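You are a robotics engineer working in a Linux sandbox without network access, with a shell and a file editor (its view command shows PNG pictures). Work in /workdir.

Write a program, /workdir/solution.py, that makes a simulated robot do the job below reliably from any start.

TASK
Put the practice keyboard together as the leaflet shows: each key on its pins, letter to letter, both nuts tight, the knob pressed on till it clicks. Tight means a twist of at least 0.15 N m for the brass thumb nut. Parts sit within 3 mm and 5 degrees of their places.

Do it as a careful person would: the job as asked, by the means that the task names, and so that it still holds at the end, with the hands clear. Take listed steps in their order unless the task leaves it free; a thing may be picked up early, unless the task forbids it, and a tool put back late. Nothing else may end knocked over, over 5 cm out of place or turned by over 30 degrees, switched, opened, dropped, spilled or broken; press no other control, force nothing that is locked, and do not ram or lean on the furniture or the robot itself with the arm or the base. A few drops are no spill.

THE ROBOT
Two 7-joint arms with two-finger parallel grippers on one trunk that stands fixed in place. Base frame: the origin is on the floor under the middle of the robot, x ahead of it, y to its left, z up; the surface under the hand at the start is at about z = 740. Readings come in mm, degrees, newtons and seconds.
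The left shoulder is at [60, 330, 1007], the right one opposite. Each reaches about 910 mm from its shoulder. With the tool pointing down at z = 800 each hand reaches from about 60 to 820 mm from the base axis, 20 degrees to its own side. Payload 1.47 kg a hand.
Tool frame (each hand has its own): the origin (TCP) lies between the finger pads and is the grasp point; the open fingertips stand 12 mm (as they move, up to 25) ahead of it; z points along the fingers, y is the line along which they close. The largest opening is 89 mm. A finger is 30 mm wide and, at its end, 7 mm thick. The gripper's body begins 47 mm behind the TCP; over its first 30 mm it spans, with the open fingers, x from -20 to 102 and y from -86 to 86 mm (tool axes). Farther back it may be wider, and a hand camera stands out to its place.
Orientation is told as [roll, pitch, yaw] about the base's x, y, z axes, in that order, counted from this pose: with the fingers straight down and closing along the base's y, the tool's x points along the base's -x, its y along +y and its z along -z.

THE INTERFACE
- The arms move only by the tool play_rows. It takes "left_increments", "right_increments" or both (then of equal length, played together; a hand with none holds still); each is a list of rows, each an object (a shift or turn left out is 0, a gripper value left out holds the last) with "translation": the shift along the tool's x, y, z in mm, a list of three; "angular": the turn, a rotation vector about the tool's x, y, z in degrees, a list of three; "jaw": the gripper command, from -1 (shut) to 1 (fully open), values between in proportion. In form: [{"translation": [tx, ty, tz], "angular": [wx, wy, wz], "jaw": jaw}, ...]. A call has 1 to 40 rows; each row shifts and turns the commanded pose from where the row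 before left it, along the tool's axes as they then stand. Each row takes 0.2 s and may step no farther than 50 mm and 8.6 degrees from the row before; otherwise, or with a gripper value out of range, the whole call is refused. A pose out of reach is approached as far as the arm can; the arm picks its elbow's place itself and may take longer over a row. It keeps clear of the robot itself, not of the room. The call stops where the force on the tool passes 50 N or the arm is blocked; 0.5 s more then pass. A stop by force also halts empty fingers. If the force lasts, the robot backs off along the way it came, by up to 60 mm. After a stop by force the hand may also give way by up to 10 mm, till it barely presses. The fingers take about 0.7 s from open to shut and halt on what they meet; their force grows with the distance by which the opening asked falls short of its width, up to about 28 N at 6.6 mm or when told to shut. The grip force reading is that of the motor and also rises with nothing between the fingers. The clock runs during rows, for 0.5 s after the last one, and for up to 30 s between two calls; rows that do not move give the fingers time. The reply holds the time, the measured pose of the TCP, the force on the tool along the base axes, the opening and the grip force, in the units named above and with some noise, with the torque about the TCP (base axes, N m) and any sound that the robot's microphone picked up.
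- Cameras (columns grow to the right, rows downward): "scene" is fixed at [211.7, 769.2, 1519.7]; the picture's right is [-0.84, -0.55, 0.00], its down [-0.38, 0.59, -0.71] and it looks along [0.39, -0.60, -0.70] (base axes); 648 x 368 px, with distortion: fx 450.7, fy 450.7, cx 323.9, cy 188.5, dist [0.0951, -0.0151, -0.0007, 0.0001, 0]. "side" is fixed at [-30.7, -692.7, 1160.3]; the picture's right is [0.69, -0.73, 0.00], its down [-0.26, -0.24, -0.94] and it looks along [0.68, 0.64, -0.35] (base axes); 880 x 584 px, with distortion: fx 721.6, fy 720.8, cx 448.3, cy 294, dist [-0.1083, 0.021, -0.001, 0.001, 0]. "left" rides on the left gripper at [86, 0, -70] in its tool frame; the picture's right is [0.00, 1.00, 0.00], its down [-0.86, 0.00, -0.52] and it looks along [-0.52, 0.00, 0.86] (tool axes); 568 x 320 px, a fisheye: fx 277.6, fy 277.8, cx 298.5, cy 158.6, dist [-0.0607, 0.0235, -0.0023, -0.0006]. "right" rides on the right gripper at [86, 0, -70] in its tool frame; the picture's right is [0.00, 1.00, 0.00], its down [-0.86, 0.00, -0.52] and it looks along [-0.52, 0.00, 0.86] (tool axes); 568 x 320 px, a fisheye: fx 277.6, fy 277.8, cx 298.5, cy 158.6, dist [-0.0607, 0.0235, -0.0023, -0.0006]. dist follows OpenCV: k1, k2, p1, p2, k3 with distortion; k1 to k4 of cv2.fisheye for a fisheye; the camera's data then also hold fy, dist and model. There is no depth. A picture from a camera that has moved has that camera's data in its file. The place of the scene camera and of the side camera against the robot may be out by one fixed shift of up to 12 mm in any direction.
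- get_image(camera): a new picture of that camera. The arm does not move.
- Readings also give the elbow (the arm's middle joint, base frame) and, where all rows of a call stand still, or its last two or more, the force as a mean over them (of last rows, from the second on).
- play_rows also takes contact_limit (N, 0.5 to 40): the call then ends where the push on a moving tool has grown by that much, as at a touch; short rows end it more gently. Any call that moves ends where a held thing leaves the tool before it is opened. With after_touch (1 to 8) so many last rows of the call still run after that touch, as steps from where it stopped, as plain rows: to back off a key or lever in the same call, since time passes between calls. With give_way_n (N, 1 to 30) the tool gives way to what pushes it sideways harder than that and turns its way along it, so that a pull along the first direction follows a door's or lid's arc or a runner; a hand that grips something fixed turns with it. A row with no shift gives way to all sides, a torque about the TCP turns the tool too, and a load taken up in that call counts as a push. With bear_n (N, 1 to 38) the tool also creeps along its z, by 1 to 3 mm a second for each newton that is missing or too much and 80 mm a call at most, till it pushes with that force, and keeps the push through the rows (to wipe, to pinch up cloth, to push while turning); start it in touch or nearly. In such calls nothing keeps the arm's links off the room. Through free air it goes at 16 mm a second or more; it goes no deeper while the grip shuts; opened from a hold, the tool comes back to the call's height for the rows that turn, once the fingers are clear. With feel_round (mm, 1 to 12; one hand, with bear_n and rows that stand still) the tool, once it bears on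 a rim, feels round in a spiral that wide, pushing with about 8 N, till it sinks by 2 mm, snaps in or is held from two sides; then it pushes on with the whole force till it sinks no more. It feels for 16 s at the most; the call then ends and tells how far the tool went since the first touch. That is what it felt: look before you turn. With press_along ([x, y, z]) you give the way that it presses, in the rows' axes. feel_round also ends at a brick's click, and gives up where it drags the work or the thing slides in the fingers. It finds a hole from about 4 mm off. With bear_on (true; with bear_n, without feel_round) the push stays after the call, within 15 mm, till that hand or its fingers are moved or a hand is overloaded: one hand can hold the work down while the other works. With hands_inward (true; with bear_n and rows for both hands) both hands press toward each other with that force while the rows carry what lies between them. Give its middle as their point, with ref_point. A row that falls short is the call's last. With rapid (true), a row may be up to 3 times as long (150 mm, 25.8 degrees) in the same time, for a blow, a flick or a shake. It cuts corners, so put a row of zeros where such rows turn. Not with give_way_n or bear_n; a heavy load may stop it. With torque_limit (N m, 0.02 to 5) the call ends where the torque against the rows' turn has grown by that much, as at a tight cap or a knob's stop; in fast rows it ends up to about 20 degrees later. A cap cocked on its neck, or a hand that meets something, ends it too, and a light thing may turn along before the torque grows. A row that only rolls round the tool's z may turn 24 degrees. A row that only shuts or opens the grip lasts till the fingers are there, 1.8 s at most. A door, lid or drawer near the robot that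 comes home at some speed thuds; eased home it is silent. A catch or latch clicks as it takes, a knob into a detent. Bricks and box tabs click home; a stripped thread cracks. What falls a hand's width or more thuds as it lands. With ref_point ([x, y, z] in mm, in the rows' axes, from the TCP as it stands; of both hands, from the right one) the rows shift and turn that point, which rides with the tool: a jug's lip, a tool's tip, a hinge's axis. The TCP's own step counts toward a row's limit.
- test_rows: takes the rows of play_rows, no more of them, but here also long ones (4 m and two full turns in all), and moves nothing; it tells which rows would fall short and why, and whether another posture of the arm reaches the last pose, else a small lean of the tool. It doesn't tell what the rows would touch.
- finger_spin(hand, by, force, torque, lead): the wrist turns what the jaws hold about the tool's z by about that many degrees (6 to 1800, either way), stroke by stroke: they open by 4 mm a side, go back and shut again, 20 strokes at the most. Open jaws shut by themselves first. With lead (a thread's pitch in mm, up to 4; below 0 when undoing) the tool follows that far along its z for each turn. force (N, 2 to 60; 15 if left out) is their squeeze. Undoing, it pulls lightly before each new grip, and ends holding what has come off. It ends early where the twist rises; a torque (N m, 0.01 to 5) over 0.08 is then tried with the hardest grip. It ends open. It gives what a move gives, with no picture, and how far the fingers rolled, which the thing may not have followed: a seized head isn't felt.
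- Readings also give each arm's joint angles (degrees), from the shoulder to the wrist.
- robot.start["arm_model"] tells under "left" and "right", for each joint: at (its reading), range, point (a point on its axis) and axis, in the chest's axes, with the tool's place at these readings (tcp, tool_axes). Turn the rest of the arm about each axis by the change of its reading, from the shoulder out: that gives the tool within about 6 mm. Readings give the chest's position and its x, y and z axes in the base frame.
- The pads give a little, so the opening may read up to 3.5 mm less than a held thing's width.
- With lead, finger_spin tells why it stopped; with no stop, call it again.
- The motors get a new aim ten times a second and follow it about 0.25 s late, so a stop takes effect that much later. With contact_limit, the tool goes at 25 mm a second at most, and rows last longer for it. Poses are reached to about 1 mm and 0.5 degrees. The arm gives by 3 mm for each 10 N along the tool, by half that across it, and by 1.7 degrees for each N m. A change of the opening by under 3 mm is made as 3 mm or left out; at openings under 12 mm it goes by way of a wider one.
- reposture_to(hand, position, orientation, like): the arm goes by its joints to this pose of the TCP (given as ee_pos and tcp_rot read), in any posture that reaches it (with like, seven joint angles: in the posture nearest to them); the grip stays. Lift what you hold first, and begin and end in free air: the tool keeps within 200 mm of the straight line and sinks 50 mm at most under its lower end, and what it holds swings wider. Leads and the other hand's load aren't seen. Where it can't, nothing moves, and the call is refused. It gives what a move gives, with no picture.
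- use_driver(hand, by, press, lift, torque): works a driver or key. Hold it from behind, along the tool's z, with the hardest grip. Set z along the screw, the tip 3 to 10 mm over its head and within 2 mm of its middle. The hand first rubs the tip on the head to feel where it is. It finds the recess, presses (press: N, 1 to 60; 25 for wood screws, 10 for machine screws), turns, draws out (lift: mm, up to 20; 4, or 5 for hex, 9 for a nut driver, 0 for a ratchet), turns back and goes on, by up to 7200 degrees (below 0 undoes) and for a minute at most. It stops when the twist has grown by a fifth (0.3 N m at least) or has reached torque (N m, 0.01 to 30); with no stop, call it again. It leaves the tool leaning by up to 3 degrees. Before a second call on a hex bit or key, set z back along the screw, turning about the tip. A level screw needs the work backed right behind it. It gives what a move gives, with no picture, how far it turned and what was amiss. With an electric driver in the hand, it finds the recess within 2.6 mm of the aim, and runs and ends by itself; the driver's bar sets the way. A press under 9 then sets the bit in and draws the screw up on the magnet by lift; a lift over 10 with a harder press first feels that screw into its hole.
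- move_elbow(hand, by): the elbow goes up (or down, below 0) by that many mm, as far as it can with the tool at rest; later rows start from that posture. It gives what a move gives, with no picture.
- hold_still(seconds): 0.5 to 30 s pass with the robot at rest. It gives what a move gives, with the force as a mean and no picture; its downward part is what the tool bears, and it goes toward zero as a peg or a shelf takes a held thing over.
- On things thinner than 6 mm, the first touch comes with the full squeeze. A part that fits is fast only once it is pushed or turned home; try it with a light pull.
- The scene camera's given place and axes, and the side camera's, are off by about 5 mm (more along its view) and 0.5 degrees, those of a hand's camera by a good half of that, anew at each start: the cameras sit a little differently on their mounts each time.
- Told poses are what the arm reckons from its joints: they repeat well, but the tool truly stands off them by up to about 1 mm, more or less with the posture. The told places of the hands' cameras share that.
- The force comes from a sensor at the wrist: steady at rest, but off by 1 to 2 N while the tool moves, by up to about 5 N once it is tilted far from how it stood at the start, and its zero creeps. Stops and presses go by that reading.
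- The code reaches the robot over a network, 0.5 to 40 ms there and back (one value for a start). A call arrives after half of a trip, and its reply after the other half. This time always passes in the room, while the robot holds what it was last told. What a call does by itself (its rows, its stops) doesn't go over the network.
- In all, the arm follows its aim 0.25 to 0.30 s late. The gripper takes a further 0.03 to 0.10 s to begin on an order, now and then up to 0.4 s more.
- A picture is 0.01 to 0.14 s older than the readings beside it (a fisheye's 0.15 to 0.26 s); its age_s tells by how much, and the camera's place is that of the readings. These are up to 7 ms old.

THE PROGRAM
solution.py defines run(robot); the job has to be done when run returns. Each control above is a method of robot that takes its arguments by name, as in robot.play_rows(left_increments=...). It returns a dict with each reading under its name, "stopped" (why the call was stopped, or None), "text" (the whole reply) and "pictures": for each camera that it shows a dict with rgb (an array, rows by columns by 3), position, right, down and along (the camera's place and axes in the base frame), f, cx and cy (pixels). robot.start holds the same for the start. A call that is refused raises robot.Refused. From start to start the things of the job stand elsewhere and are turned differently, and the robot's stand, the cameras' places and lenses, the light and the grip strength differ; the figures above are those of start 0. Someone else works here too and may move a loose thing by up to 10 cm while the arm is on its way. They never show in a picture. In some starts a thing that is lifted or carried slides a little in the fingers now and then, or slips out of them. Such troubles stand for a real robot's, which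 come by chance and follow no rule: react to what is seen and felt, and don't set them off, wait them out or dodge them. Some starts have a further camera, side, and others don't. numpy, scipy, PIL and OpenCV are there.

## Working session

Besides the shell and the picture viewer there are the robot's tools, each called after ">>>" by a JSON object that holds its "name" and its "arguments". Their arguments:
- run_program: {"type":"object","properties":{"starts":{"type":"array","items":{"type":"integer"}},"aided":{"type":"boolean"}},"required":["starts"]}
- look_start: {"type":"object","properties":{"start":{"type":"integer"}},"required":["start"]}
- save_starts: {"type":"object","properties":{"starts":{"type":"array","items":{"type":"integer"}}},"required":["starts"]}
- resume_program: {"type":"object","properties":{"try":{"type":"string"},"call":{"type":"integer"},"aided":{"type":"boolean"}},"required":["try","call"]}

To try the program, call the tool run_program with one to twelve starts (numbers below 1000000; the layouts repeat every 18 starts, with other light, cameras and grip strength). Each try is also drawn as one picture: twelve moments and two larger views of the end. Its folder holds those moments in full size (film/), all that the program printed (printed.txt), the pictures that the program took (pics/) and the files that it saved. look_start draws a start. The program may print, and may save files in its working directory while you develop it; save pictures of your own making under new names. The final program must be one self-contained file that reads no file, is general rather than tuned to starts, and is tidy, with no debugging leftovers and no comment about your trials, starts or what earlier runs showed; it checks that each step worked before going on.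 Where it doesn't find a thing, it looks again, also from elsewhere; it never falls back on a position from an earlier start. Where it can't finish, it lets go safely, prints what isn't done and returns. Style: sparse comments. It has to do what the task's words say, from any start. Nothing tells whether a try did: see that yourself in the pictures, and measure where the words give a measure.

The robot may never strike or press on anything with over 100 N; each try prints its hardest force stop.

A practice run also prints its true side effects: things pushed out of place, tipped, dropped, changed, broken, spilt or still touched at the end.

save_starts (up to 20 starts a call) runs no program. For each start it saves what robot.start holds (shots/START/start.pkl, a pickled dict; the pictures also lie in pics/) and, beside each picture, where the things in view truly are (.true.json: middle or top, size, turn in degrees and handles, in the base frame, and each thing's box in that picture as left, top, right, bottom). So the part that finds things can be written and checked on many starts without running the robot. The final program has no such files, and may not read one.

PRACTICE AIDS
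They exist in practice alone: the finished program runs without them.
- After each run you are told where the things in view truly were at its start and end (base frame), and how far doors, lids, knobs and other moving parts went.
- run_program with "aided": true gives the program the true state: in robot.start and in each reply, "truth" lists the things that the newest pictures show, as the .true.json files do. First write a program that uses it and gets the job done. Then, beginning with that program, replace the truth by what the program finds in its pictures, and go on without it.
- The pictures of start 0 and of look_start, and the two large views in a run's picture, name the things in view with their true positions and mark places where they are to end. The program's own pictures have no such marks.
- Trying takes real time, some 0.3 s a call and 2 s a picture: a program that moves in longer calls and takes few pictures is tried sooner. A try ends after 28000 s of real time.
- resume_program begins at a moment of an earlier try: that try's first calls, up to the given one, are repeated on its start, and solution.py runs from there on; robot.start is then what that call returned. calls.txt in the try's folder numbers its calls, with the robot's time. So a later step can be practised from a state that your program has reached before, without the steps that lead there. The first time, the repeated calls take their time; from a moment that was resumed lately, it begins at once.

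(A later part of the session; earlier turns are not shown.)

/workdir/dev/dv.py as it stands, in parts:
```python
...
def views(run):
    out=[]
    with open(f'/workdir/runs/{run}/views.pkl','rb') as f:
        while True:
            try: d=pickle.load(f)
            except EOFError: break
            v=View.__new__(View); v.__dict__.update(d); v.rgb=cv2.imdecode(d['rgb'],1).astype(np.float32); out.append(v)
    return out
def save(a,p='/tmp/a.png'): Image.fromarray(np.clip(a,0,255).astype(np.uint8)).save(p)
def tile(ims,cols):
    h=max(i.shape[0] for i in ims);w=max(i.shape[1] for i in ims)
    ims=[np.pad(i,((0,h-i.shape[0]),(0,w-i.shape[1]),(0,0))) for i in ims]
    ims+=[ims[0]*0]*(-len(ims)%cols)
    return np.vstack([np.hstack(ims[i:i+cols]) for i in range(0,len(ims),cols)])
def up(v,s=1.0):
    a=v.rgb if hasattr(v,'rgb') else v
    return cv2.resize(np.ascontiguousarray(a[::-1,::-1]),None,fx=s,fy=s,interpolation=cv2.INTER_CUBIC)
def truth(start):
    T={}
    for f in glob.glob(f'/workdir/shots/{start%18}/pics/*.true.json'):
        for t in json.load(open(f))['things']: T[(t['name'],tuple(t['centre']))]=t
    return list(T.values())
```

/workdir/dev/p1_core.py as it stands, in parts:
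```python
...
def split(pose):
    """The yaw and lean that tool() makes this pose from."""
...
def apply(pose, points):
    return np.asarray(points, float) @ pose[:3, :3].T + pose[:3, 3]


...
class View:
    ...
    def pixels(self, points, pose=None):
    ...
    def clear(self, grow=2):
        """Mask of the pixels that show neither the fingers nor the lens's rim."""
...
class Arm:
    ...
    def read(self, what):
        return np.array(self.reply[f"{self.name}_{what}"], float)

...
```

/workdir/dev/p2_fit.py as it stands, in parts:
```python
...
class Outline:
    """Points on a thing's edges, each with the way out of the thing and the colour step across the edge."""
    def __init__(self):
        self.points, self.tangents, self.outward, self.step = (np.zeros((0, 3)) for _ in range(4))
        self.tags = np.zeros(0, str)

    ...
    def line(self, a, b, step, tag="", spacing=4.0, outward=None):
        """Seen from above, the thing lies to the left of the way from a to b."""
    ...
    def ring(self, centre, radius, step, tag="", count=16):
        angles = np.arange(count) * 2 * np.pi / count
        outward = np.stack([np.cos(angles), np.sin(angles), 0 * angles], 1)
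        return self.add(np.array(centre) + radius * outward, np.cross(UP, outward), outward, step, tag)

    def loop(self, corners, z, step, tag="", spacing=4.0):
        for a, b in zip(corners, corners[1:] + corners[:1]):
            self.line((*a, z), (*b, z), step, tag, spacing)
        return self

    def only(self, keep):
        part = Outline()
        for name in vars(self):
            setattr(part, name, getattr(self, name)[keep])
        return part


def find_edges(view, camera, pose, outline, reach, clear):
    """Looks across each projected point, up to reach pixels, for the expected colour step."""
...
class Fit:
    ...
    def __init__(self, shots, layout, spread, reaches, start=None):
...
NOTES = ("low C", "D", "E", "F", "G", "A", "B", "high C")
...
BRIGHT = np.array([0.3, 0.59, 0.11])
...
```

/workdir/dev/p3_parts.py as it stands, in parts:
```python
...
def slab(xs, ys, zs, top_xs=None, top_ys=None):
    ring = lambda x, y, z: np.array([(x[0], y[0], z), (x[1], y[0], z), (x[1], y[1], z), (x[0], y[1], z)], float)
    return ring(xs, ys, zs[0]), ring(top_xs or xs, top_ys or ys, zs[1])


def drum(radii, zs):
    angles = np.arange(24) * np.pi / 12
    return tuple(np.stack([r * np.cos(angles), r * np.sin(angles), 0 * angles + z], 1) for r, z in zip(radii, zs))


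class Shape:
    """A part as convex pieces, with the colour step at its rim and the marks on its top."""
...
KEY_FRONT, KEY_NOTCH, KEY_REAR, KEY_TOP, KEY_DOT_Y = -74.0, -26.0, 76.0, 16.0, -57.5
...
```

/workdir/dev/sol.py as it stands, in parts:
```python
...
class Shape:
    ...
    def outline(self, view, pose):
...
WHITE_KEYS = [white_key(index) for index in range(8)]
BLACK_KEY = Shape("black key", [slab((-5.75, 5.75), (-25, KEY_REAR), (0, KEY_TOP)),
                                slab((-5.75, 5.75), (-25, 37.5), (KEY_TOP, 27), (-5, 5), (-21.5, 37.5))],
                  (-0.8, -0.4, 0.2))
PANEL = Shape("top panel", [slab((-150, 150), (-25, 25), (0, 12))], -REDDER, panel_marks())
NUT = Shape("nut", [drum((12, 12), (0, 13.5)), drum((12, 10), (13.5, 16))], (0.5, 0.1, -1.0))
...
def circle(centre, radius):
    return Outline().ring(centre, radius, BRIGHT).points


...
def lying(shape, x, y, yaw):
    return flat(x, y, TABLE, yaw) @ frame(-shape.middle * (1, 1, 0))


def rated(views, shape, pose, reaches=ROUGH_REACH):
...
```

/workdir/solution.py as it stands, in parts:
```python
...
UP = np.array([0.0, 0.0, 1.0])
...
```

```bash
cd /workdir/dev; cat p3_parts.py; cat harness.py; cat dv.py; cat t_find.py; cat e4.py
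```

```text
# ---------------------------------------------------------------- the loose parts
# A key's frame has the base's y, so that it only moves along x and z to its seat.

def slab(xs, ys, zs, top_xs=None, top_ys=None):
    ring = lambda x, y, z: np.array([(x[0], y[0], z), (x[1], y[0], z), (x[1], y[1], z), (x[0], y[1], z)], float)
    return ring(xs, ys, zs[0]), ring(top_xs or xs, top_ys or ys, zs[1])


def drum(radii, zs):
    angles = np.arange(24) * np.pi / 12
    return tuple(np.stack([r * np.cos(angles), r * np.sin(angles), 0 * angles + z], 1) for r, z in zip(radii, zs))


class Shape:
    """A part as convex pieces, with the colour step at its rim and the marks on its top."""

    def __init__(self, name, pieces, step, marks=None):
        self.name, self.marks = name, marks or Outline()
        self.corners = np.vstack([np.vstack(piece) for piece in pieces])
        self.low, self.high = self.corners.min(0), self.corners.max(0)
        self.middle = (self.low + self.high) / 2
        self.faces = [np.unique(ConvexHull(np.vstack(piece)).equations.round(6), axis=0) for piece in pieces]
        self.edges = Outline()
        for lower, upper in pieces:
            for a, b in [*zip(lower, np.roll(lower, 1, 0)), *zip(upper, np.roll(upper, 1, 0)), *zip(lower, upper)]:
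                self.edges.line(a, b, step, "rim", 3.5, outward=UP)

    def blocks(self, eye, points, before=np.inf):
        """Which sight lines from the eye through the points meet the part."""
        hit = np.zeros(len(points), bool)
        for faces in self.faces:
            closing = (points - eye) @ faces[:, :3].T
            when = -(faces[:, :3] @ eye + faces[:, 3]) / np.where(np.abs(closing) < 1e-9, 1e-9, closing)
            enter = np.where(closing < 0, when, 0).max(1)
            hit |= (enter < np.where(closing >= 0, when, np.inf).min(1)) & (enter < before)
        return hit

    def outline(self, view, pose):
        eye = apply(inverse(pose), view.pose[:3, 3])
        points = self.edges.points
        side = np.cross(self.edges.tangents, points - eye)
        side /= np.linalg.norm(side, axis=1, keepdims=True) + 1e-9
        plus, minus = self.blocks(eye, points + 0.05 * side), self.blocks(eye, points - 0.05 * side)
        rim = self.edges.only(plus != minus)
        rim.outward = np.where(plus[:, None], -side, side)[plus != minus]
        marks = self.marks.only(~self.blocks(eye, self.marks.points, 0.995))
        return rim.add(marks.points, marks.tangents, marks.outward, marks.step, marks.tags)


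KEY_FRONT, KEY_NOTCH, KEY_REAR, KEY_TOP, KEY_DOT_Y = -74.0, -26.0, 76.0, 16.0, -57.5
SLOT_EDGES = LOW_C_X - PITCH / 2 + np.r_[np.arange(5) * 3 * PITCH / 5, (3 + np.arange(8) * 4 / 7) * PITCH, 8 * PITCH]
SLOT_X = (SLOT_EDGES[:-1] + SLOT_EDGES[1:]) / 2
WHITE_SLOTS, BLACK_SLOTS = (0, 2, 4, 5, 7, 9, 11, 12), (1, 3, 6, 8, 10)


def white_key(index):
    slot, centre = WHITE_SLOTS[index], LOW_C_X + index * PITCH
    tail = (SLOT_EDGES[slot] - centre + 0.5, SLOT_EDGES[slot + 1] - centre - 0.5)
    tint = np.array(DOT_COLOURS[index]) - 235.0
    marks = Outline().ring((0, KEY_DOT_Y, KEY_TOP), 8.6, tint / np.abs(tint).sum(), "dot", 24)
    marks.ring((SLOT_X[slot] - centre, REAR_PIN_Y, KEY_TOP), 2.5, -BRIGHT, "hole", 8)
    return Shape(NOTES[index], [slab((-11.25, 11.25), (KEY_FRONT, KEY_NOTCH), (0, KEY_TOP)),
                                slab(tail, (KEY_NOTCH - 1, KEY_REAR), (0, KEY_TOP))], (-0.35, 0.15, 0.9), marks)


def panel_marks():
    marks = Outline().loop([(-110, -4), (110, -4), (110, 4), (-110, 4)], 12, (0.6, 0.4, 0), "stripe")
    for x in (-136, 136):
        marks.ring((x, 0, 12), 3.3, (0, -0.4, -0.6), "hole", 10)
    return marks


WHITE_KEYS = [white_key(index) for index in range(8)]
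BLACK_KEY = Shape("black key", [slab((-5.75, 5.75), (-25, KEY_REAR), (0, KEY_TOP)),
                                slab((-5.75, 5.75), (-25, 37.5), (KEY_TOP, 27), (-5, 5), (-21.5, 37.5))],
                  (-0.8, -0.4, 0.2))
PANEL = Shape("top panel", [slab((-150, 150), (-25, 25), (0, 12))], -REDDER, panel_marks())
NUT = Shape("nut", [drum((12, 12), (0, 13.5)), drum((12, 10), (13.5, 16))], (0.5, 0.1, -1.0))
KNOB = Shape("knob", [drum((12, 12), (0, 16.5)), drum((12, 11), (16.5, 18))], (0.5, 0.1, -1.0))


class Part:
    def __init__(self, shape, pose, merit=1.0):
        self.shape, self.pose, self.merit = shape, pose, merit

    @property
    def centre(self):
        return apply(self.pose, self.shape.middle)

    def distance(self, points):
        """How far points lie beside the part, seen from above."""
        corners = apply(self.pose, self.shape.corners)[:, :2].astype(np.float32)
        middle, size, angle = cv2.minAreaRect(corners)
        local = (np.asarray(points)[..., :2] - middle) @ turn([0, 0, angle])[:2, :2]
        return np.linalg.norm(np.maximum(np.abs(local) - np.array(size) / 2, 0), axis=-1)


def fit_shape(views, shape, pose, spread, reaches):
    """Like fit_pose, but turning about the part's middle and with its rim as each view sees it."""
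    middle = frame(shape.middle)
    place = lambda x: nudged(pose @ middle, x) @ inverse(middle)
    fit = None
    for stage in reaches:
        now = pose if fit is None else place(fit.x)
        fit = Fit([(view, shape.outline(view, now)) for view in views],
                  lambda x: [(view.pose, place(x)) for view in views], spread, stage, fit and fit.x)
    fit.pose = place(fit.x)
    return fit


# ---------------------------------------------------------------- finding parts on the table

PALE, DARK, GOLD, BLUE, WOOD = range(5)


def ramp(values, low, high):
    return np.clip((values - low) / (high - low), 0, 1)


def classify(view):
    """For each pixel, how pale, dark, golden, blue or wooden it is, judged against the table top."""
    if not hasattr(view, "classes"):
        soft = cv2.GaussianBlur(view.rgb, (0, 0), 0.8)
        warmth = np.log((soft[..., 0] + 12) / (soft[..., 2] + 12))
        light = (soft @ BRIGHT).astype(np.float32)
        likely = (view.clear(6) > 0) & (warmth > 0.2) & (warmth < 1.1) & (soft[..., 1] > 0.65 * soft[..., 0]) & (light > 60)
        usual = np.median(warmth[likely]) if likely.sum() > 2000 else 0.55
        weight = (likely & (np.abs(warmth - usual) < 0.25)).astype(np.float32) + 1e-5
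        spread = lambda image: cv2.blur(cv2.blur(image, (31, 31)), (31, 31))
        view.shine = light / np.maximum(spread(light * weight) / spread(weight), 50)
        grey = ramp(warmth, 0.7 * usual, 0.35 * usual)
        blue = ramp(warmth, -0.35, -0.6)
        dark = np.maximum(ramp(view.shine, 0.55, 0.4), grey * ramp(view.shine, 0.75, 0.6)) * (1 - blue)
        gold = ramp(warmth, usual + 0.35, usual + 0.7) * (1 - dark) * (soft[..., 1] > 0.55 * soft[..., 0])
        pale = grey * ramp(view.shine, 0.65, 0.85) * (1 - blue)
        wood = np.clip(1 - pale - dark - gold - blue, 0, 1) * (soft[..., 1] > 0.6 * soft[..., 0])
        view.classes = np.dstack([pale, dark, gold, blue, wood]).astype(np.float32)
    return view.classes


def sharpness(view, points):
    """How well a view shows the table at these points."""
    ray = view.pose[:3, 3] - points
    distance = np.linalg.norm(ray, axis=-1)
    return (view.focal[0] / distance) ** 2 * np.maximum(ray[..., 2] / distance, 0) ** 3


class Chart:
    """What several views together show on the table, seen from above."""
    step = 2.0

    def __init__(self, views, area):
        self.area = area
        x, y = np.mgrid[area[0]:area[1]:self.step, area[2]:area[3]:self.step]
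        points = np.stack([x, y, np.full(x.shape, TABLE + 14)], -1)
        total, self.cover = 0, 0
        for view in views:
            pixels = view.pixels(points)
            weight = (sharpness(view, points) * view.sample(pixels, view.clear(4), cv2.INTER_NEAREST)).astype(np.float32)
            classes = classify(view)
            total = total + weight[..., None] * np.dstack([view.sample(pixels, np.ascontiguousarray(classes[..., :4])),
                                                           view.sample(pixels, np.ascontiguousarray(classes[..., 4]))])
            self.cover = self.cover + weight
        self.classes = total / (self.cover[..., None] + 1e-3)

    def place(self, row, column):
        return self.area[0] + row * self.step, self.area[2] + column * self.step

    def at(self, image, points):
        cells = (np.asarray(points)[..., :2] - (self.area[0], self.area[2])) / self.step
        row, column = (np.clip(np.round(cells[..., i]).astype(int), 0, image.shape[i] - 1) for i in (0, 1))
        return image[row, column]

    def bars(self, kind, length, width, rim, least):
        """Places where a bar of this kind stands out from what lies round it: (score, x, y, direction)."""
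        image = np.ascontiguousarray(self.classes[..., kind])
        half = int((length / 2 + rim) / self.step) + 2
        row, column = np.mgrid[-half:half + 1, -half:half + 1] * self.step
        best, heading = np.full(image.shape, -1.0, np.float32), np.zeros(image.shape)
        for angle in np.arange(0, 180, 450 / length) if length > width else [0]:
            c, s = math.cos(math.radians(angle)), math.sin(math.radians(angle))
            along, across = np.abs(row * c + column * s), np.abs(column * c - row * s)
            inside = ramp(along - length / 2, 1, -1) * ramp(across - width / 2, 1, -1)
            beside = (along < length / 2) * (np.abs(across - width / 2 - rim) < 3)
            beyond = (across < width / 2) * (np.abs(along - length / 2 - rim / 2) < 3)
            kernel = inside / inside.sum() - 0.7 * beside / beside.sum() - 0.3 * beyond / beyond.sum()
            score = cv2.filter2D(image, -1, kernel.astype(np.float32), borderType=cv2.BORDER_CONSTANT)
            heading[score > best] = angle
            best = np.maximum(best, score)
        rows, columns = np.nonzero((best > least) & (best >= cv2.dilate(best, np.ones((11, 11), np.uint8))))
        return sorted(((best[r, c], *self.place(r, c), heading[r, c]) for r, c in zip(rows, columns)), reverse=True)


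def best_views(views, pose, shape, count=3):
    """The views that show most of a part most sharply."""
    points = apply(pose, shape.edges.points[::5])
    merits = []
    for view in views:
        shown = view.sample(view.pixels(points), view.clear(), cv2.INTER_NEAREST).mean()
        merits.append(shown ** 2 * sharpness(view, points).mean() * (shown > 0.4))
    return [views[i] for i in np.argsort(merits)[::-1][:count] if merits[i] > max(0.02, 0.12 * max(merits))]


def colour_at(views, points, image=lambda view: view.rgb):
    """The median colour at these points in the first view that shows them, or None."""
    for view in views:
        pixels = view.pixels(points)
        shown = view.sample(pixels, view.clear(), cv2.INTER_NEAREST) > 0
        if shown.mean() > 0.6:
            return np.median(view.sample(pixels, image(view))[shown], 0)
    return None


def circle(centre, radius):
    return Outline().ring(centre, radius, BRIGHT).points


def hue_of(colour):
    level = np.log(np.asarray(colour, float) + 25)
    return level - level.mean()


def dot_gaps(views, pose):
    """How far the colour where a white key's dot would be lies from each note's."""
    dot = colour_at(views, apply(pose, circle((0, KEY_DOT_Y, KEY_TOP), 6)))
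    white = colour_at(views, apply(pose, circle((0, -37, KEY_TOP), 5)))
    if dot is None or white is None:
        return np.full(8, np.inf)
    seen = hue_of(dot) - hue_of(white)
    hues = np.array([hue_of(colour) for colour in DOT_COLOURS])
    strength = np.clip(hues @ seen / (hues ** 2).sum(1), 0.55, 1.4)
    return np.linalg.norm(seen - strength[:, None] * hues, axis=1) / np.linalg.norm(hues, axis=1) ** 0.5


ROUGH, ROUGH_REACH = (5, 6, 0.3, 0.01, 0.01, 3), ((5, 4), (3, 2, 1.5))


def lying(shape, x, y, yaw):
    return flat(x, y, TABLE, yaw) @ frame(-shape.middle * (1, 1, 0))


def rated(views, shape, pose, reaches=ROUGH_REACH):
    near = best_views(views, pose, shape)
    if not near:
        return Part(shape, pose, 0.0)
    fit = fit_shape(near, shape, pose, ROUGH, reaches)
    part = Part(shape, fit.pose, fit.share("rim") - 0.2 * np.mean(np.minimum(np.abs(fit.miss[fit.seen]), 1)))
    part.views = near
    return part


def white_key_at(views, x, y, heading):
    found = []
    for yaw in (heading - 90, heading + 90):
        pose = lying(WHITE_KEYS[1], x, y, yaw)
        near = best_views(views, pose, WHITE_KEYS[1])
        tries = [pose @ frame((dx, dy, 0)) for dx in (-4, 0, 4) for dy in (-4, 0, 4)]
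        gaps = np.array([dot_gaps(near, each) for each in tries])
        for index in np.nonzero(gaps.min(0) < min(0.3, gaps.min() + 0.1))[0]:
            part = rated(near, WHITE_KEYS[index], tries[gaps[:, index].argmin()])
            part.merit -= 0.5 * min(dot_gaps(near, part.pose)[index], 1)
            found.append(part)
    return found


def round_part_at(views, x, y):
    part = rated(views, NUT, lying(NUT, x, y, 0))
    if part.merit > 0:
        top = apply(part.pose, circle((0, 0, 16), 5))
        shines = [colour_at([view], top, lambda view: view.shine) for view in part.views]
        part.shine = min((shine for shine in shines if shine is not None), default=0)
    return part


def find_parts(views, area, kinds=(PALE, DARK, GOLD, BLUE)):
    chart = Chart(views, area)
    timber = cv2.blur(chart.classes[..., WOOD], (3, 3))
    guesses = []
    if PALE in kinds:
        for _, x, y, heading in chart.bars(PALE, 150, 13, 15, 0.4)[:24]:
            guesses += white_key_at(views, x, y, heading)
    if DARK in kinds:
        for _, x, y, heading in chart.bars(DARK, 98, 10, 16, 0.4)[:14]:
            guesses += [rated(views, BLACK_KEY, lying(BLACK_KEY, x, y, heading + way)) for way in (-90, 90)]
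    if GOLD in kinds:
        guesses += [round_part_at(views, x, y) for _, x, y, _ in chart.bars(GOLD, 18, 18, 14, 0.3)[:10]]
    if BLUE in kinds:
        for _, x, y, heading in chart.bars(BLUE, 296, 46, 8, 0.35)[:3]:
            guesses.append(rated(views, PANEL, lying(PANEL, x, y, heading)))
    parts = []
    for part in sorted(guesses, key=lambda part: -part.merit):
        low, high = part.shape.low - 16, part.shape.high + 16
        around = Outline().loop([low[:2], (high[0], low[1]), high[:2], (low[0], high[1])], 0, BRIGHT).points
        part.on_wood = chart.at(timber, apply(part.pose, around)).mean()
        inside = apply(part.pose, part.shape.middle + np.linspace(-0.4, 0.4, 9)[:, None] * (high - low - 32) * (0, 1, 0))
        if part.merit > 0.45 and part.on_wood > 0.4 and all((other.distance(inside) > 0).mean() > 0.6 for other in parts):
            parts.append(part)
    return parts, chart


# ---------------------------------------------------------------- development harness
import pickle as _pk, time as _tm
_LOG = open('log.txt', 'w')
_VIEWS = []
_NOW = [0.0, 0]
def log(*a):
    np.set_printoptions(precision=2, suppress=True, linewidth=200)
    print(f'[{_NOW[1]} {_NOW[0]:.0f}]', *a, file=_LOG, flush=True)
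class _Spy:
    def __init__(s, r):
        s._r = r; s.start = r.start; s.Refused = r.Refused; s._calls = open('mycalls.txt', 'w')
    def __getattr__(s, name):
        f = getattr(s._r, name)
        def call(**k):
            r = f(**k)
            _NOW[1] += 1; _NOW[0] = r.get('time', _NOW[0])
            h = k.get('hand') or ('left' if 'left_increments' in k else 'right' if 'right_increments' in k else None)
            opts = {a: (len(b) if a.endswith('increments') else b) for a, b in k.items()}
            extra = ' | '.join(l for l in r['text'].split('\n') if not l.startswith(('time', 'left_', 'right_', 'chest', 'left joints', 'right joints')))
            rd = ' '.join(str(r.get(h + '_' + q)) for q in ('ee_pos', 'tcp_rot', 'ft_force', 'moment', 'gripper_width', 'finger_force', 'joint angles', 'elbow')) if h and name != 'test_rows' else ''
            print(_NOW[1], _NOW[0], name, opts, rd, extra, file=s._calls, flush=True)
            return r
        return call
_look = Arm.look
def _look2(self):
    v = _look(self)
    d = dict(vars(v)); d['rgb'] = cv2.imencode('.png', v.rgb.astype(np.uint8))[1]; d['call'] = _NOW[1]
    d = {k: x for k, x in d.items() if not k.startswith('_')}
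    with open('views.pkl', 'ab') as f: _pk.dump(d, f)
    _VIEWS.append(1); v.number = len(_VIEWS) - 1
    log('view', v.number, self.name)
    return v
Arm.look = _look2
_run = run
def run(robot):
    t = _tm.time()
    try:
        _run(_Spy(robot))
    finally:
        log('real', _tm.time() - t, 'cpu', _tm.process_time())
import pickle, glob, json, numpy as np, cv2, sys, os
from PIL import Image
os.system('cd /workdir/dev; cat p[0-9]*.py > sol.py')
import sol
from sol import *
np.set_printoptions(precision=2,suppress=True,linewidth=180)
def views(run):
    out=[]
    with open(f'/workdir/runs/{run}/views.pkl','rb') as f:
        while True:
            try: d=pickle.load(f)
            except EOFError: break
            v=View.__new__(View); v.__dict__.update(d); v.rgb=cv2.imdecode(d['rgb'],1).astype(np.float32); out.append(v)
    return out
def save(a,p='/tmp/a.png'): Image.fromarray(np.clip(a,0,255).astype(np.uint8)).save(p)
def tile(ims,cols):
    h=max(i.shape[0] for i in ims);w=max(i.shape[1] for i in ims)
    ims=[np.pad(i,((0,h-i.shape[0]),(0,w-i.shape[1]),(0,0))) for i in ims]
    ims+=[ims[0]*0]*(-len(ims)%cols)
    return np.vstack([np.hstack(ims[i:i+cols]) for i in range(0,len(ims),cols)])
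def up(v,s=1.0):
    a=v.rgb if hasattr(v,'rgb') else v
    return cv2.resize(np.ascontiguousarray(a[::-1,::-1]),None,fx=s,fy=s,interpolation=cv2.INTER_CUBIC)
def truth(start):
    T={}
    for f in glob.glob(f'/workdir/shots/{start%18}/pics/*.true.json'):
        for t in json.load(open(f))['things']: T[(t['name'],tuple(t['centre']))]=t
    return list(T.values())
from dv import *
import time
def nm(n): return n.replace(' piano key','').replace('note ','').replace('brass thumb ','').replace(' key','').lower()
def check(parts,start,verbose=False):
    T=truth(start); out=[]; used=set()
    for t in T:
        c=[(np.linalg.norm(p.centre[:2]-t['centre'][:2]),i) for i,p in enumerate(parts) if nm(p.shape.name)==nm(t['name'])]
        if not c or min(c)[0]>10: out.append(f"MISS {t['name']} {t['centre']}"); continue
        d,i=min(c); used.add(i); p=parts[i]
        e=wrap(yaw_of(p.pose)-t['yaw'])
        if p.shape is NUT: e=0
        if p.shape is PANEL: e=wrap(2*e)/2
        if verbose or d>2.5 or abs(e)>2 or p.merit<.6 or p.shape is NUT: out.append(f"{p.shape.name} d{d:.1f} a{e:.1f} m{p.merit:.2f} w{p.on_wood:.2f} {getattr(p,'shine',0):.2f}")
    for i,p in enumerate(parts):
        if i not in used: out.append(f"EXTRA {p.shape.name} {p.centre[:2].round()} m{p.merit:.2f} w{p.on_wood:.2f} {getattr(p,'shine',0):.2f}")
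    return out
if __name__=='__main__':
    ims=[]
    for r in sys.argv[1:]:
        V=views(r); V=[V[i] for i in (4,5,6,7,12,13,14,15)]; t=time.time()
        parts,ch=find_parts(V,(220,1000,-560,760)); print(r,round(time.time()-t,1),*check(parts,int(r.split('start')[1])),sep=' | ')
        c=ch.classes; im=c[...,0,None]*[255,255,255]+c[...,1,None]*[255,0,255]+c[...,2,None]*[255,200,0]+c[...,3,None]*[0,0,255]+c[...,4,None]*[70,50,30]
        ims.append(im[::-1,::-1])
    save(tile(ims,2))

def run(robot):
    arms = [Arm(robot, 'left'), Arm(robot, 'right')]
    park = lambda a: tool((340, 300 * a.side, 1090), 15 * a.side)
    for a in arms:
        a.move(shifted(a.aim, (0, 0, max(0, 1120 - a.aim[2, 3]) * (abs(a.aim[1, 3]) > 380))), park(a))
    for a in arms:
        a.move(a.eye_on((550, 90, 760), 290, 0))
        v = a.look(); f = locate_base(v); base = f.pose
        V, F = [v], [f]
        for Y, dist, yaw, pitch in ((-60, 165, 0, -5), (-70, 220, 90, 0), (-70, 210, 180, 15)):
            a.move(a.eye_on(apply(base, (22, Y, 20)), dist, yaw * a.side, pitch))
            v = a.look(); f = locate_base(v)
            if f: V.append(v); F.append(f)
        c = calibrate(V, F); a.mount = c.mount; base = c.pose
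        log('cal', len(V), c.x, base[:3, 3], yaw_of(base), c.share())
        for X, Y in {'left': ((-60, -170), (-60, 150), (-340, 140), (-340, -140)), 'right': ((100, -170), (100, 170), (300, 150), (300, -140))}[a.name]:
            t = apply(base, (X, Y, 0))
            a.move(a.eye_on(t, 290, a.side * max(0, a.side * a.bearing(t) + 5), 15))
            a.look()
        a.move(park(a))
```

View /workdir/start0/pics/000_scene.png

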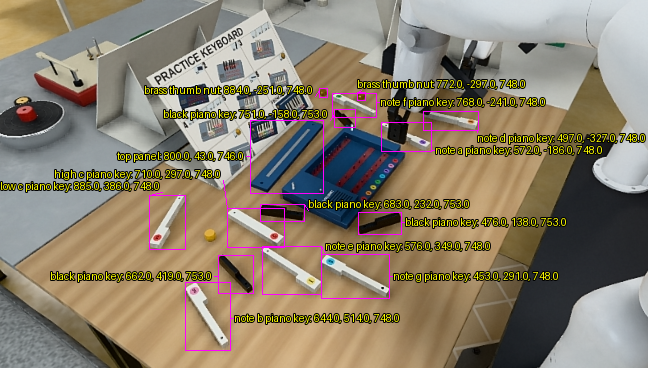

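```bash
cd /workdir/dev; ls ../runs; cat > /tmp/m.py <<'E'
import sys; sys.path.insert(0,'/workdir/dev')
from dv import *
V=views('006_start18')
save(tile([up(V[i]) for i in (0,1,2,3,4,5,6,7,12,13,14,15)],3))
E
python3 /tmp/m.py; python3 t_find.py 006_start18 006_start20 006_start24 006_start30; python3 /tmp/m.py; cat ../runs/006_start18/log.txt
```

```text
002_start0
003_start0
004_start0
005_start0
006_start18
006_start20
006_start24
006_start30
006_start18 | 6.2 | MISS note e piano key [576.0, 349.0, 748.0] | MISS note b piano key [644.0, 514.0, 748.0] | MISS high c piano key [710.0, 297.0, 748.0] | MISS brass thumb nut [884.0, -251.0, 748.0] | MISS brass thumb nut [772.0, -297.0, 748.0] | EXTRA nut [777. 370.] m0.80 w0.96 1.09
006_start20 | 6.3 | G d1.1 a0.3 m0.60 w1.00 0.00 | A d0.0 a0.7 m0.47 w1.00 0.00 | MISS black piano key [576.0, -103.0, 753.0] | MISS note b piano key [723.0, 415.0, 748.0] | MISS top panel [719.0, 194.0, 746.0] | nut d0.6 a0.0 m0.53 w0.98 0.67 | nut d1.1 a0.0 m0.50 w1.00 0.82 | EXTRA nut [665. 530.] m0.60 w0.99 1.19
006_start24 | 6.3 | E d1.1 a-1.2 m0.48 w0.89 0.00 | black key d0.9 a-0.3 m0.56 w0.90 0.00 | MISS note a piano key [394.0, 19.0, 748.0] | high C d1.2 a-0.3 m0.47 w1.00 0.00 | MISS top panel [770.0, 80.0, 746.0] | MISS brass thumb nut [827.0, 71.0, 748.0] | nut d0.4 a0.0 m0.48 w1.00 0.74 | EXTRA nut [495. 422.] m0.55 w1.00 1.25
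006_start30 | 6.4 | black key d0.5 a0.6 m0.58 w1.00 0.00 | G d1.1 a0.2 m0.48 w0.99 0.00 | black key d2.2 a-179.5 m0.65 w0.97 0.00 | A d1.1 a-0.1 m0.56 w1.00 0.00 | black key d2.6 a-0.7 m0.95 w0.98 0.00 | MISS high c piano key [658.0, 387.0, 748.0] | MISS top panel [767.0, 177.0, 746.0] | nut d1.8 a0.0 m0.56 w0.99 0.93 | nut d0.9 a0.0 m0.50 w0.99 0.60 | EXTRA nut [730. 458.] m0.73 w0.99 1.14
[5 8] view 0 left
[8 11] view 1 left
[11 17] view 2 left
[14 22] view 3 left
[14 22] cal 4 [-0.62 -0.71 -1.27 -0.19  0.05 -0.23  0.04 -0.27 -0.04  0.21 -0.01  0.02  0.11  0.09 -0.    0.1  -0.07 -0.11 -0.04 -0.01  0.09 -0.16] [623.97  38.41 739.96] -89.83578434256465 0.96512641673932
[17 30] view 4 left
[20 34] view 5 left
[23 38] view 6 left
[26 41] view 7 left
[30 46] view 8 right
[33 50] view 9 right
[36 55] view 10 right
[39 60] view 11 right
[39 60] cal 4 [ 0.64  0.24  2.17 -0.09 -0.01  0.32  0.15  1.7   0.01 -0.46 -0.01 -0.02  0.02  0.03  0.01  0.05 -0.02  0.05  0.01 -0.01 -0.03 -0.09] [623.44  37.68 740.01] -90.12656461908557 0.9862258953168044
[42 68] view 12 right
[45 71] view 13 right
[48 74] view 14 right
[51 77] view 15 right
[52 79] real 126.61564350128174 cpu 9.149422822
```

View /tmp/a.png

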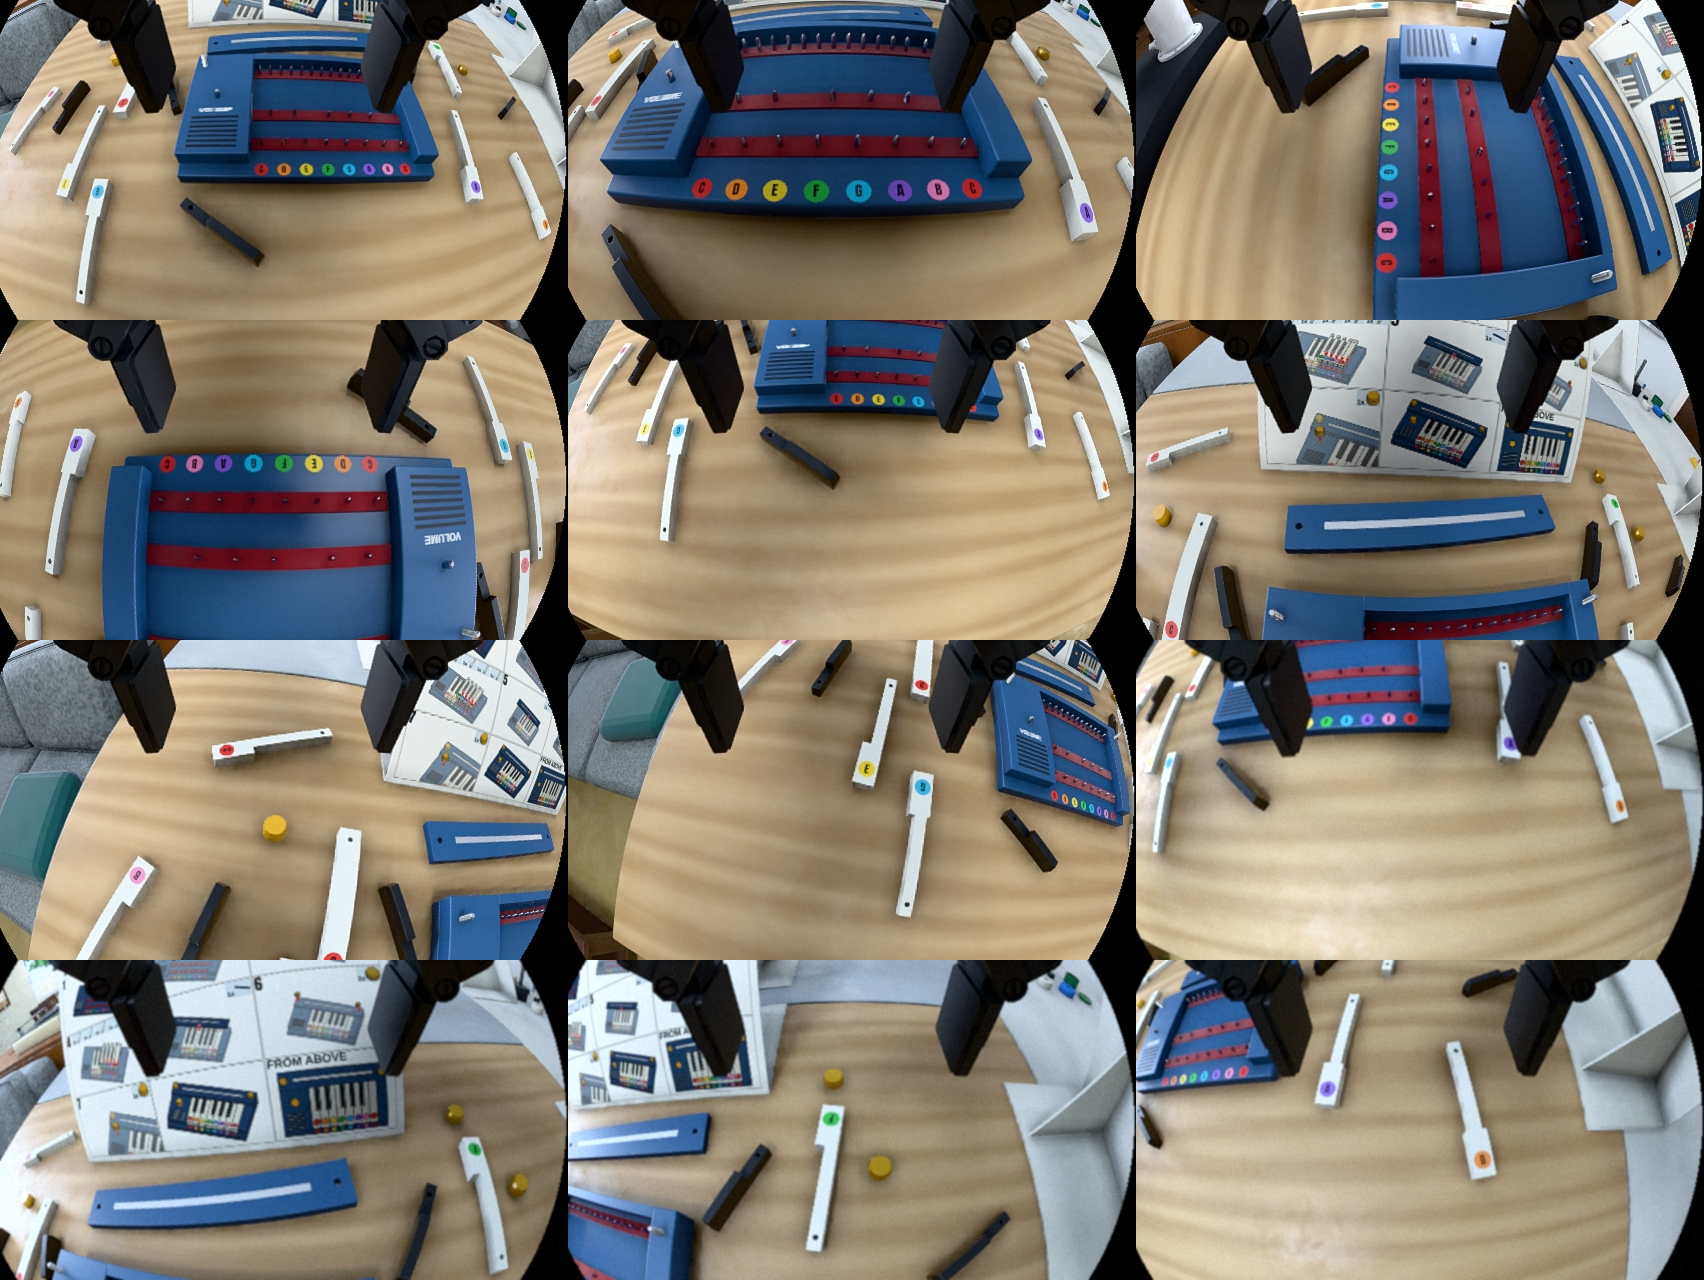

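```bash
cd /workdir/dev; cat > ov.py <<'E'
from dv import *
def overlay(v,shape,pose,S=5,pad=12,size=None):
    o=shape.outline(v,pose); px=v.pixels(apply(pose,o.points))
    lo=np.floor(px.min(0)-pad).astype(int).clip(0); hi=np.ceil(px.max(0)+pad).astype(int); hi=np.minimum(hi,v.rgb.shape[1::-1])
    im=v.rgb[lo[1]:hi[1],lo[0]:hi[0]]
    if size: S=min(size/im.shape[0],size/im.shape[1])
    im=cv2.resize(im,None,fx=S,fy=S,interpolation=cv2.INTER_CUBIC).clip(0,255).astype(np.uint8).copy()
    f,n,st,se=find_edges(v,v.pose,pose,o,2,v.clear())
    for p,q,s in zip(px,f,st):
        c=tuple(np.round(((p-lo)+.5)*S-.5).astype(int)); cv2.circle(im,c,1,(255,0,0),-1)
        if s: cv2.circle(im,tuple(np.round(((q-lo)+.5)*S-.5).astype(int)),1,(0,255,0),-1)
    return im[::-1,::-1]
def shape_of(n):
    from t_find import nm
    for s in WHITE_KEYS+[BLACK_KEY,PANEL,NUT]:
        if nm(s.name)==nm(n): return s
if __name__=='__main__':
    r=sys.argv[1]; V=views(r); V=[V[i] for i in (4,5,6,7,12,13,14,15)]; ims=[]
    for t in truth(int(r.split('start')[1])):
        if not any(k in t['name'] for k in sys.argv[2:]): continue
        s=shape_of(t['name']); p=rated(V,s,lying(s,*t['centre'][:2],t['yaw']))
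        print(t['name'],round(p.merit,2),len(p.views))
        for v in p.views[:2]: ims.append(overlay(v,s,p.pose,size=480))
    save(tile(ims,4))
E
python3 ov.py 006_start18 'note e' 'note b' 'high c' nut panel
```

```text
note e piano key 0.66 2
note b piano key 0.66 2
high c piano key 0.65 3
top panel 0.62 3
brass thumb nut 0.36 3
brass thumb nut 0.46 2
```

View /tmp/a.png

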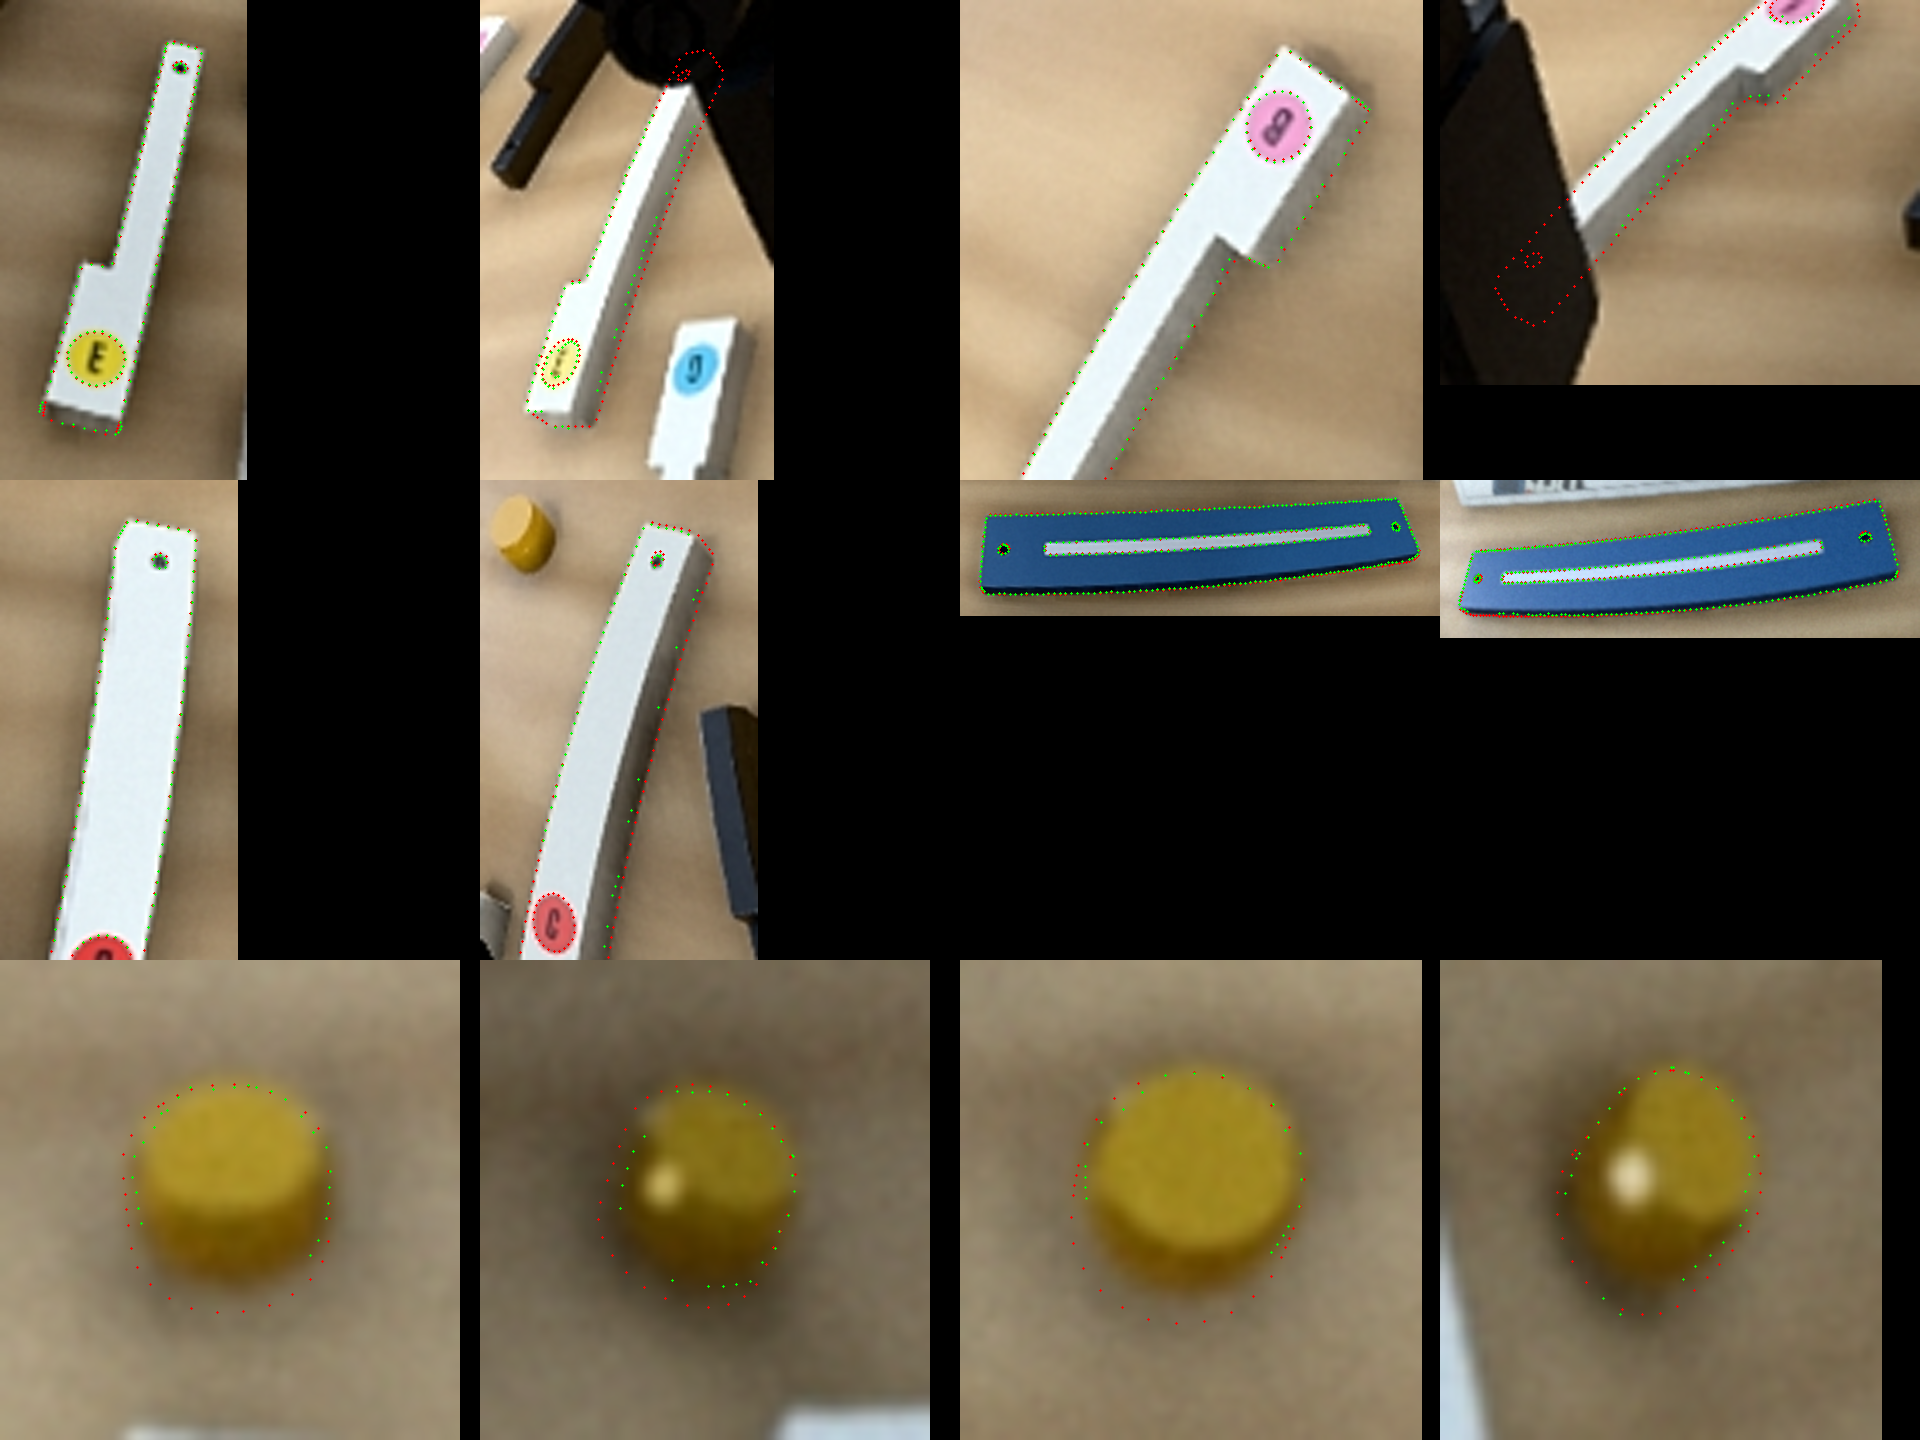

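```bash
cd /workdir/dev; python3 - <<'E'
import re
s=open('p3_parts.py').read()
s=s.replace('''    def __init__(self, name, pieces, step, marks=None):
        self.name, self.marks = name, marks or Outline()''','''    def __init__(self, name, pieces, step=None, marks=None):
        self.name, self.pieces, self.marks, self.rimmed = name, pieces, marks or Outline(), step is not None''')
s=s.replace('''self.edges.line(a, b, step, "rim", 3.5, outward=UP)''','''self.edges.line(a, b, step if self.rimmed else BRIGHT, "rim", 3.5, outward=UP)''')
s=s.replace('''        rim = self.edges.only(plus != minus)
        rim.outward = np.where(plus[:, None], -side, side)[plus != minus]''','''        shown = (plus != minus) & self.rimmed
        rim = self.edges.only(shown)
        rim.outward = np.where(plus[:, None], -side, side)[shown]''')
s=s.replace('''    return Shape(NOTES[index], [slab((-11.25, 11.25), (KEY_FRONT, KEY_NOTCH), (0, KEY_TOP)),
                                slab(tail, (KEY_NOTCH - 1, KEY_REAR), (0, KEY_TOP))], (-0.35, 0.15, 0.9), marks)''','''    right = [(11.25, KEY_FRONT), (11.25, KEY_NOTCH), (tail[1], KEY_NOTCH), (tail[1], KEY_REAR)]
    left = [(tail[0], KEY_REAR), (tail[0], KEY_NOTCH), (-11.25, KEY_NOTCH), (-11.25, KEY_FRONT)]
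    marks.loop(right + left, KEY_TOP, (0.1, 0.3, 0.6), "rim", 3.0)
    return Shape(NOTES[index], [slab((-11.25, 11.25), (KEY_FRONT, KEY_NOTCH), (0, KEY_TOP)),
                                slab(tail, (KEY_NOTCH - 1, KEY_REAR), (0, KEY_TOP))], marks=marks)''')
s=s.replace('''NUT = Shape("nut", [drum((12, 12), (0, 13.5)), drum((12, 10), (13.5, 16))], (0.5, 0.1, -1.0))
KNOB = Shape("knob", [drum((12, 12), (0, 16.5)), drum((12, 11), (16.5, 18))], (0.5, 0.1, -1.0))''','''NUT, KNOB = (Shape(name, [drum((radius, radius), (0, height))], (0.4, 0.3, -1.0),
                   Outline().ring((0, 0, height), radius - 0.3, (0.4, 0.6, -0.7), "top", 24))
             for name, radius, height in (("nut", 11.0, 16.0), ("knob", 12.0, 18.0)))''')
open('p3_parts.py','w').write(s)
s=open('p2_fit.py').read()
s=s.replace('''            self.line((*a, z), (*b, z), step, tag, spacing)''','''            if math.dist(a, b) > 1:
                self.line((*a, z), (*b, z), step, tag, spacing)''')
open('p2_fit.py','w').write(s)
E
python3 t_find.py 006_start18 006_start20 006_start24 006_start30; python3 ov.py 006_start30 black nut panel
```

```text
006_start18 | 9.9 | F d0.9 a-0.4 m0.59 w0.99 0.00 | MISS high c piano key [710.0, 297.0, 748.0] | MISS brass thumb nut [884.0, -251.0, 748.0] | nut d1.2 a0.0 m0.45 w1.00 1.03 | EXTRA nut [777. 371.] m0.84 w0.95 1.09
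006_start20 | 10.4 | MISS black piano key [576.0, -103.0, 753.0] | MISS note b piano key [723.0, 415.0, 748.0] | MISS top panel [719.0, 194.0, 746.0] | nut d0.1 a0.0 m0.56 w0.98 0.67 | nut d0.1 a0.0 m0.65 w1.00 0.82 | EXTRA nut [665. 530.] m0.88 w0.99 1.19 | EXTRA B [746. 414.] m0.47 w0.93 0.00
006_start24 | 10.7 | black key d0.9 a-0.3 m0.56 w0.90 0.00 | MISS top panel [770.0, 80.0, 746.0] | nut d0.9 a0.0 m0.53 w0.99 0.83 | nut d0.7 a0.0 m0.47 w0.99 0.74 | EXTRA nut [495. 422.] m0.84 w1.00 1.26
006_start30 | 10.6 | black key d0.5 a0.6 m0.58 w1.00 0.00 | F d2.6 a0.0 m0.80 w0.95 0.00 | black key d2.2 a-179.5 m0.65 w0.97 0.00 | black key d2.6 a-0.7 m0.95 w0.98 0.00 | MISS top panel [767.0, 177.0, 746.0] | nut d1.4 a0.0 m0.57 w0.99 0.93 | MISS brass thumb nut [415.0, -69.0, 748.0] | EXTRA nut [730. 458.] m0.75 w0.99 1.14
black piano key 0.59 3
black piano key 0.78 3
black piano key 0.7 2
black piano key 0.64 2
black piano key 0.95 1
top panel 0.43 3
brass thumb nut 0.57 1
brass thumb nut 0.43 2
```

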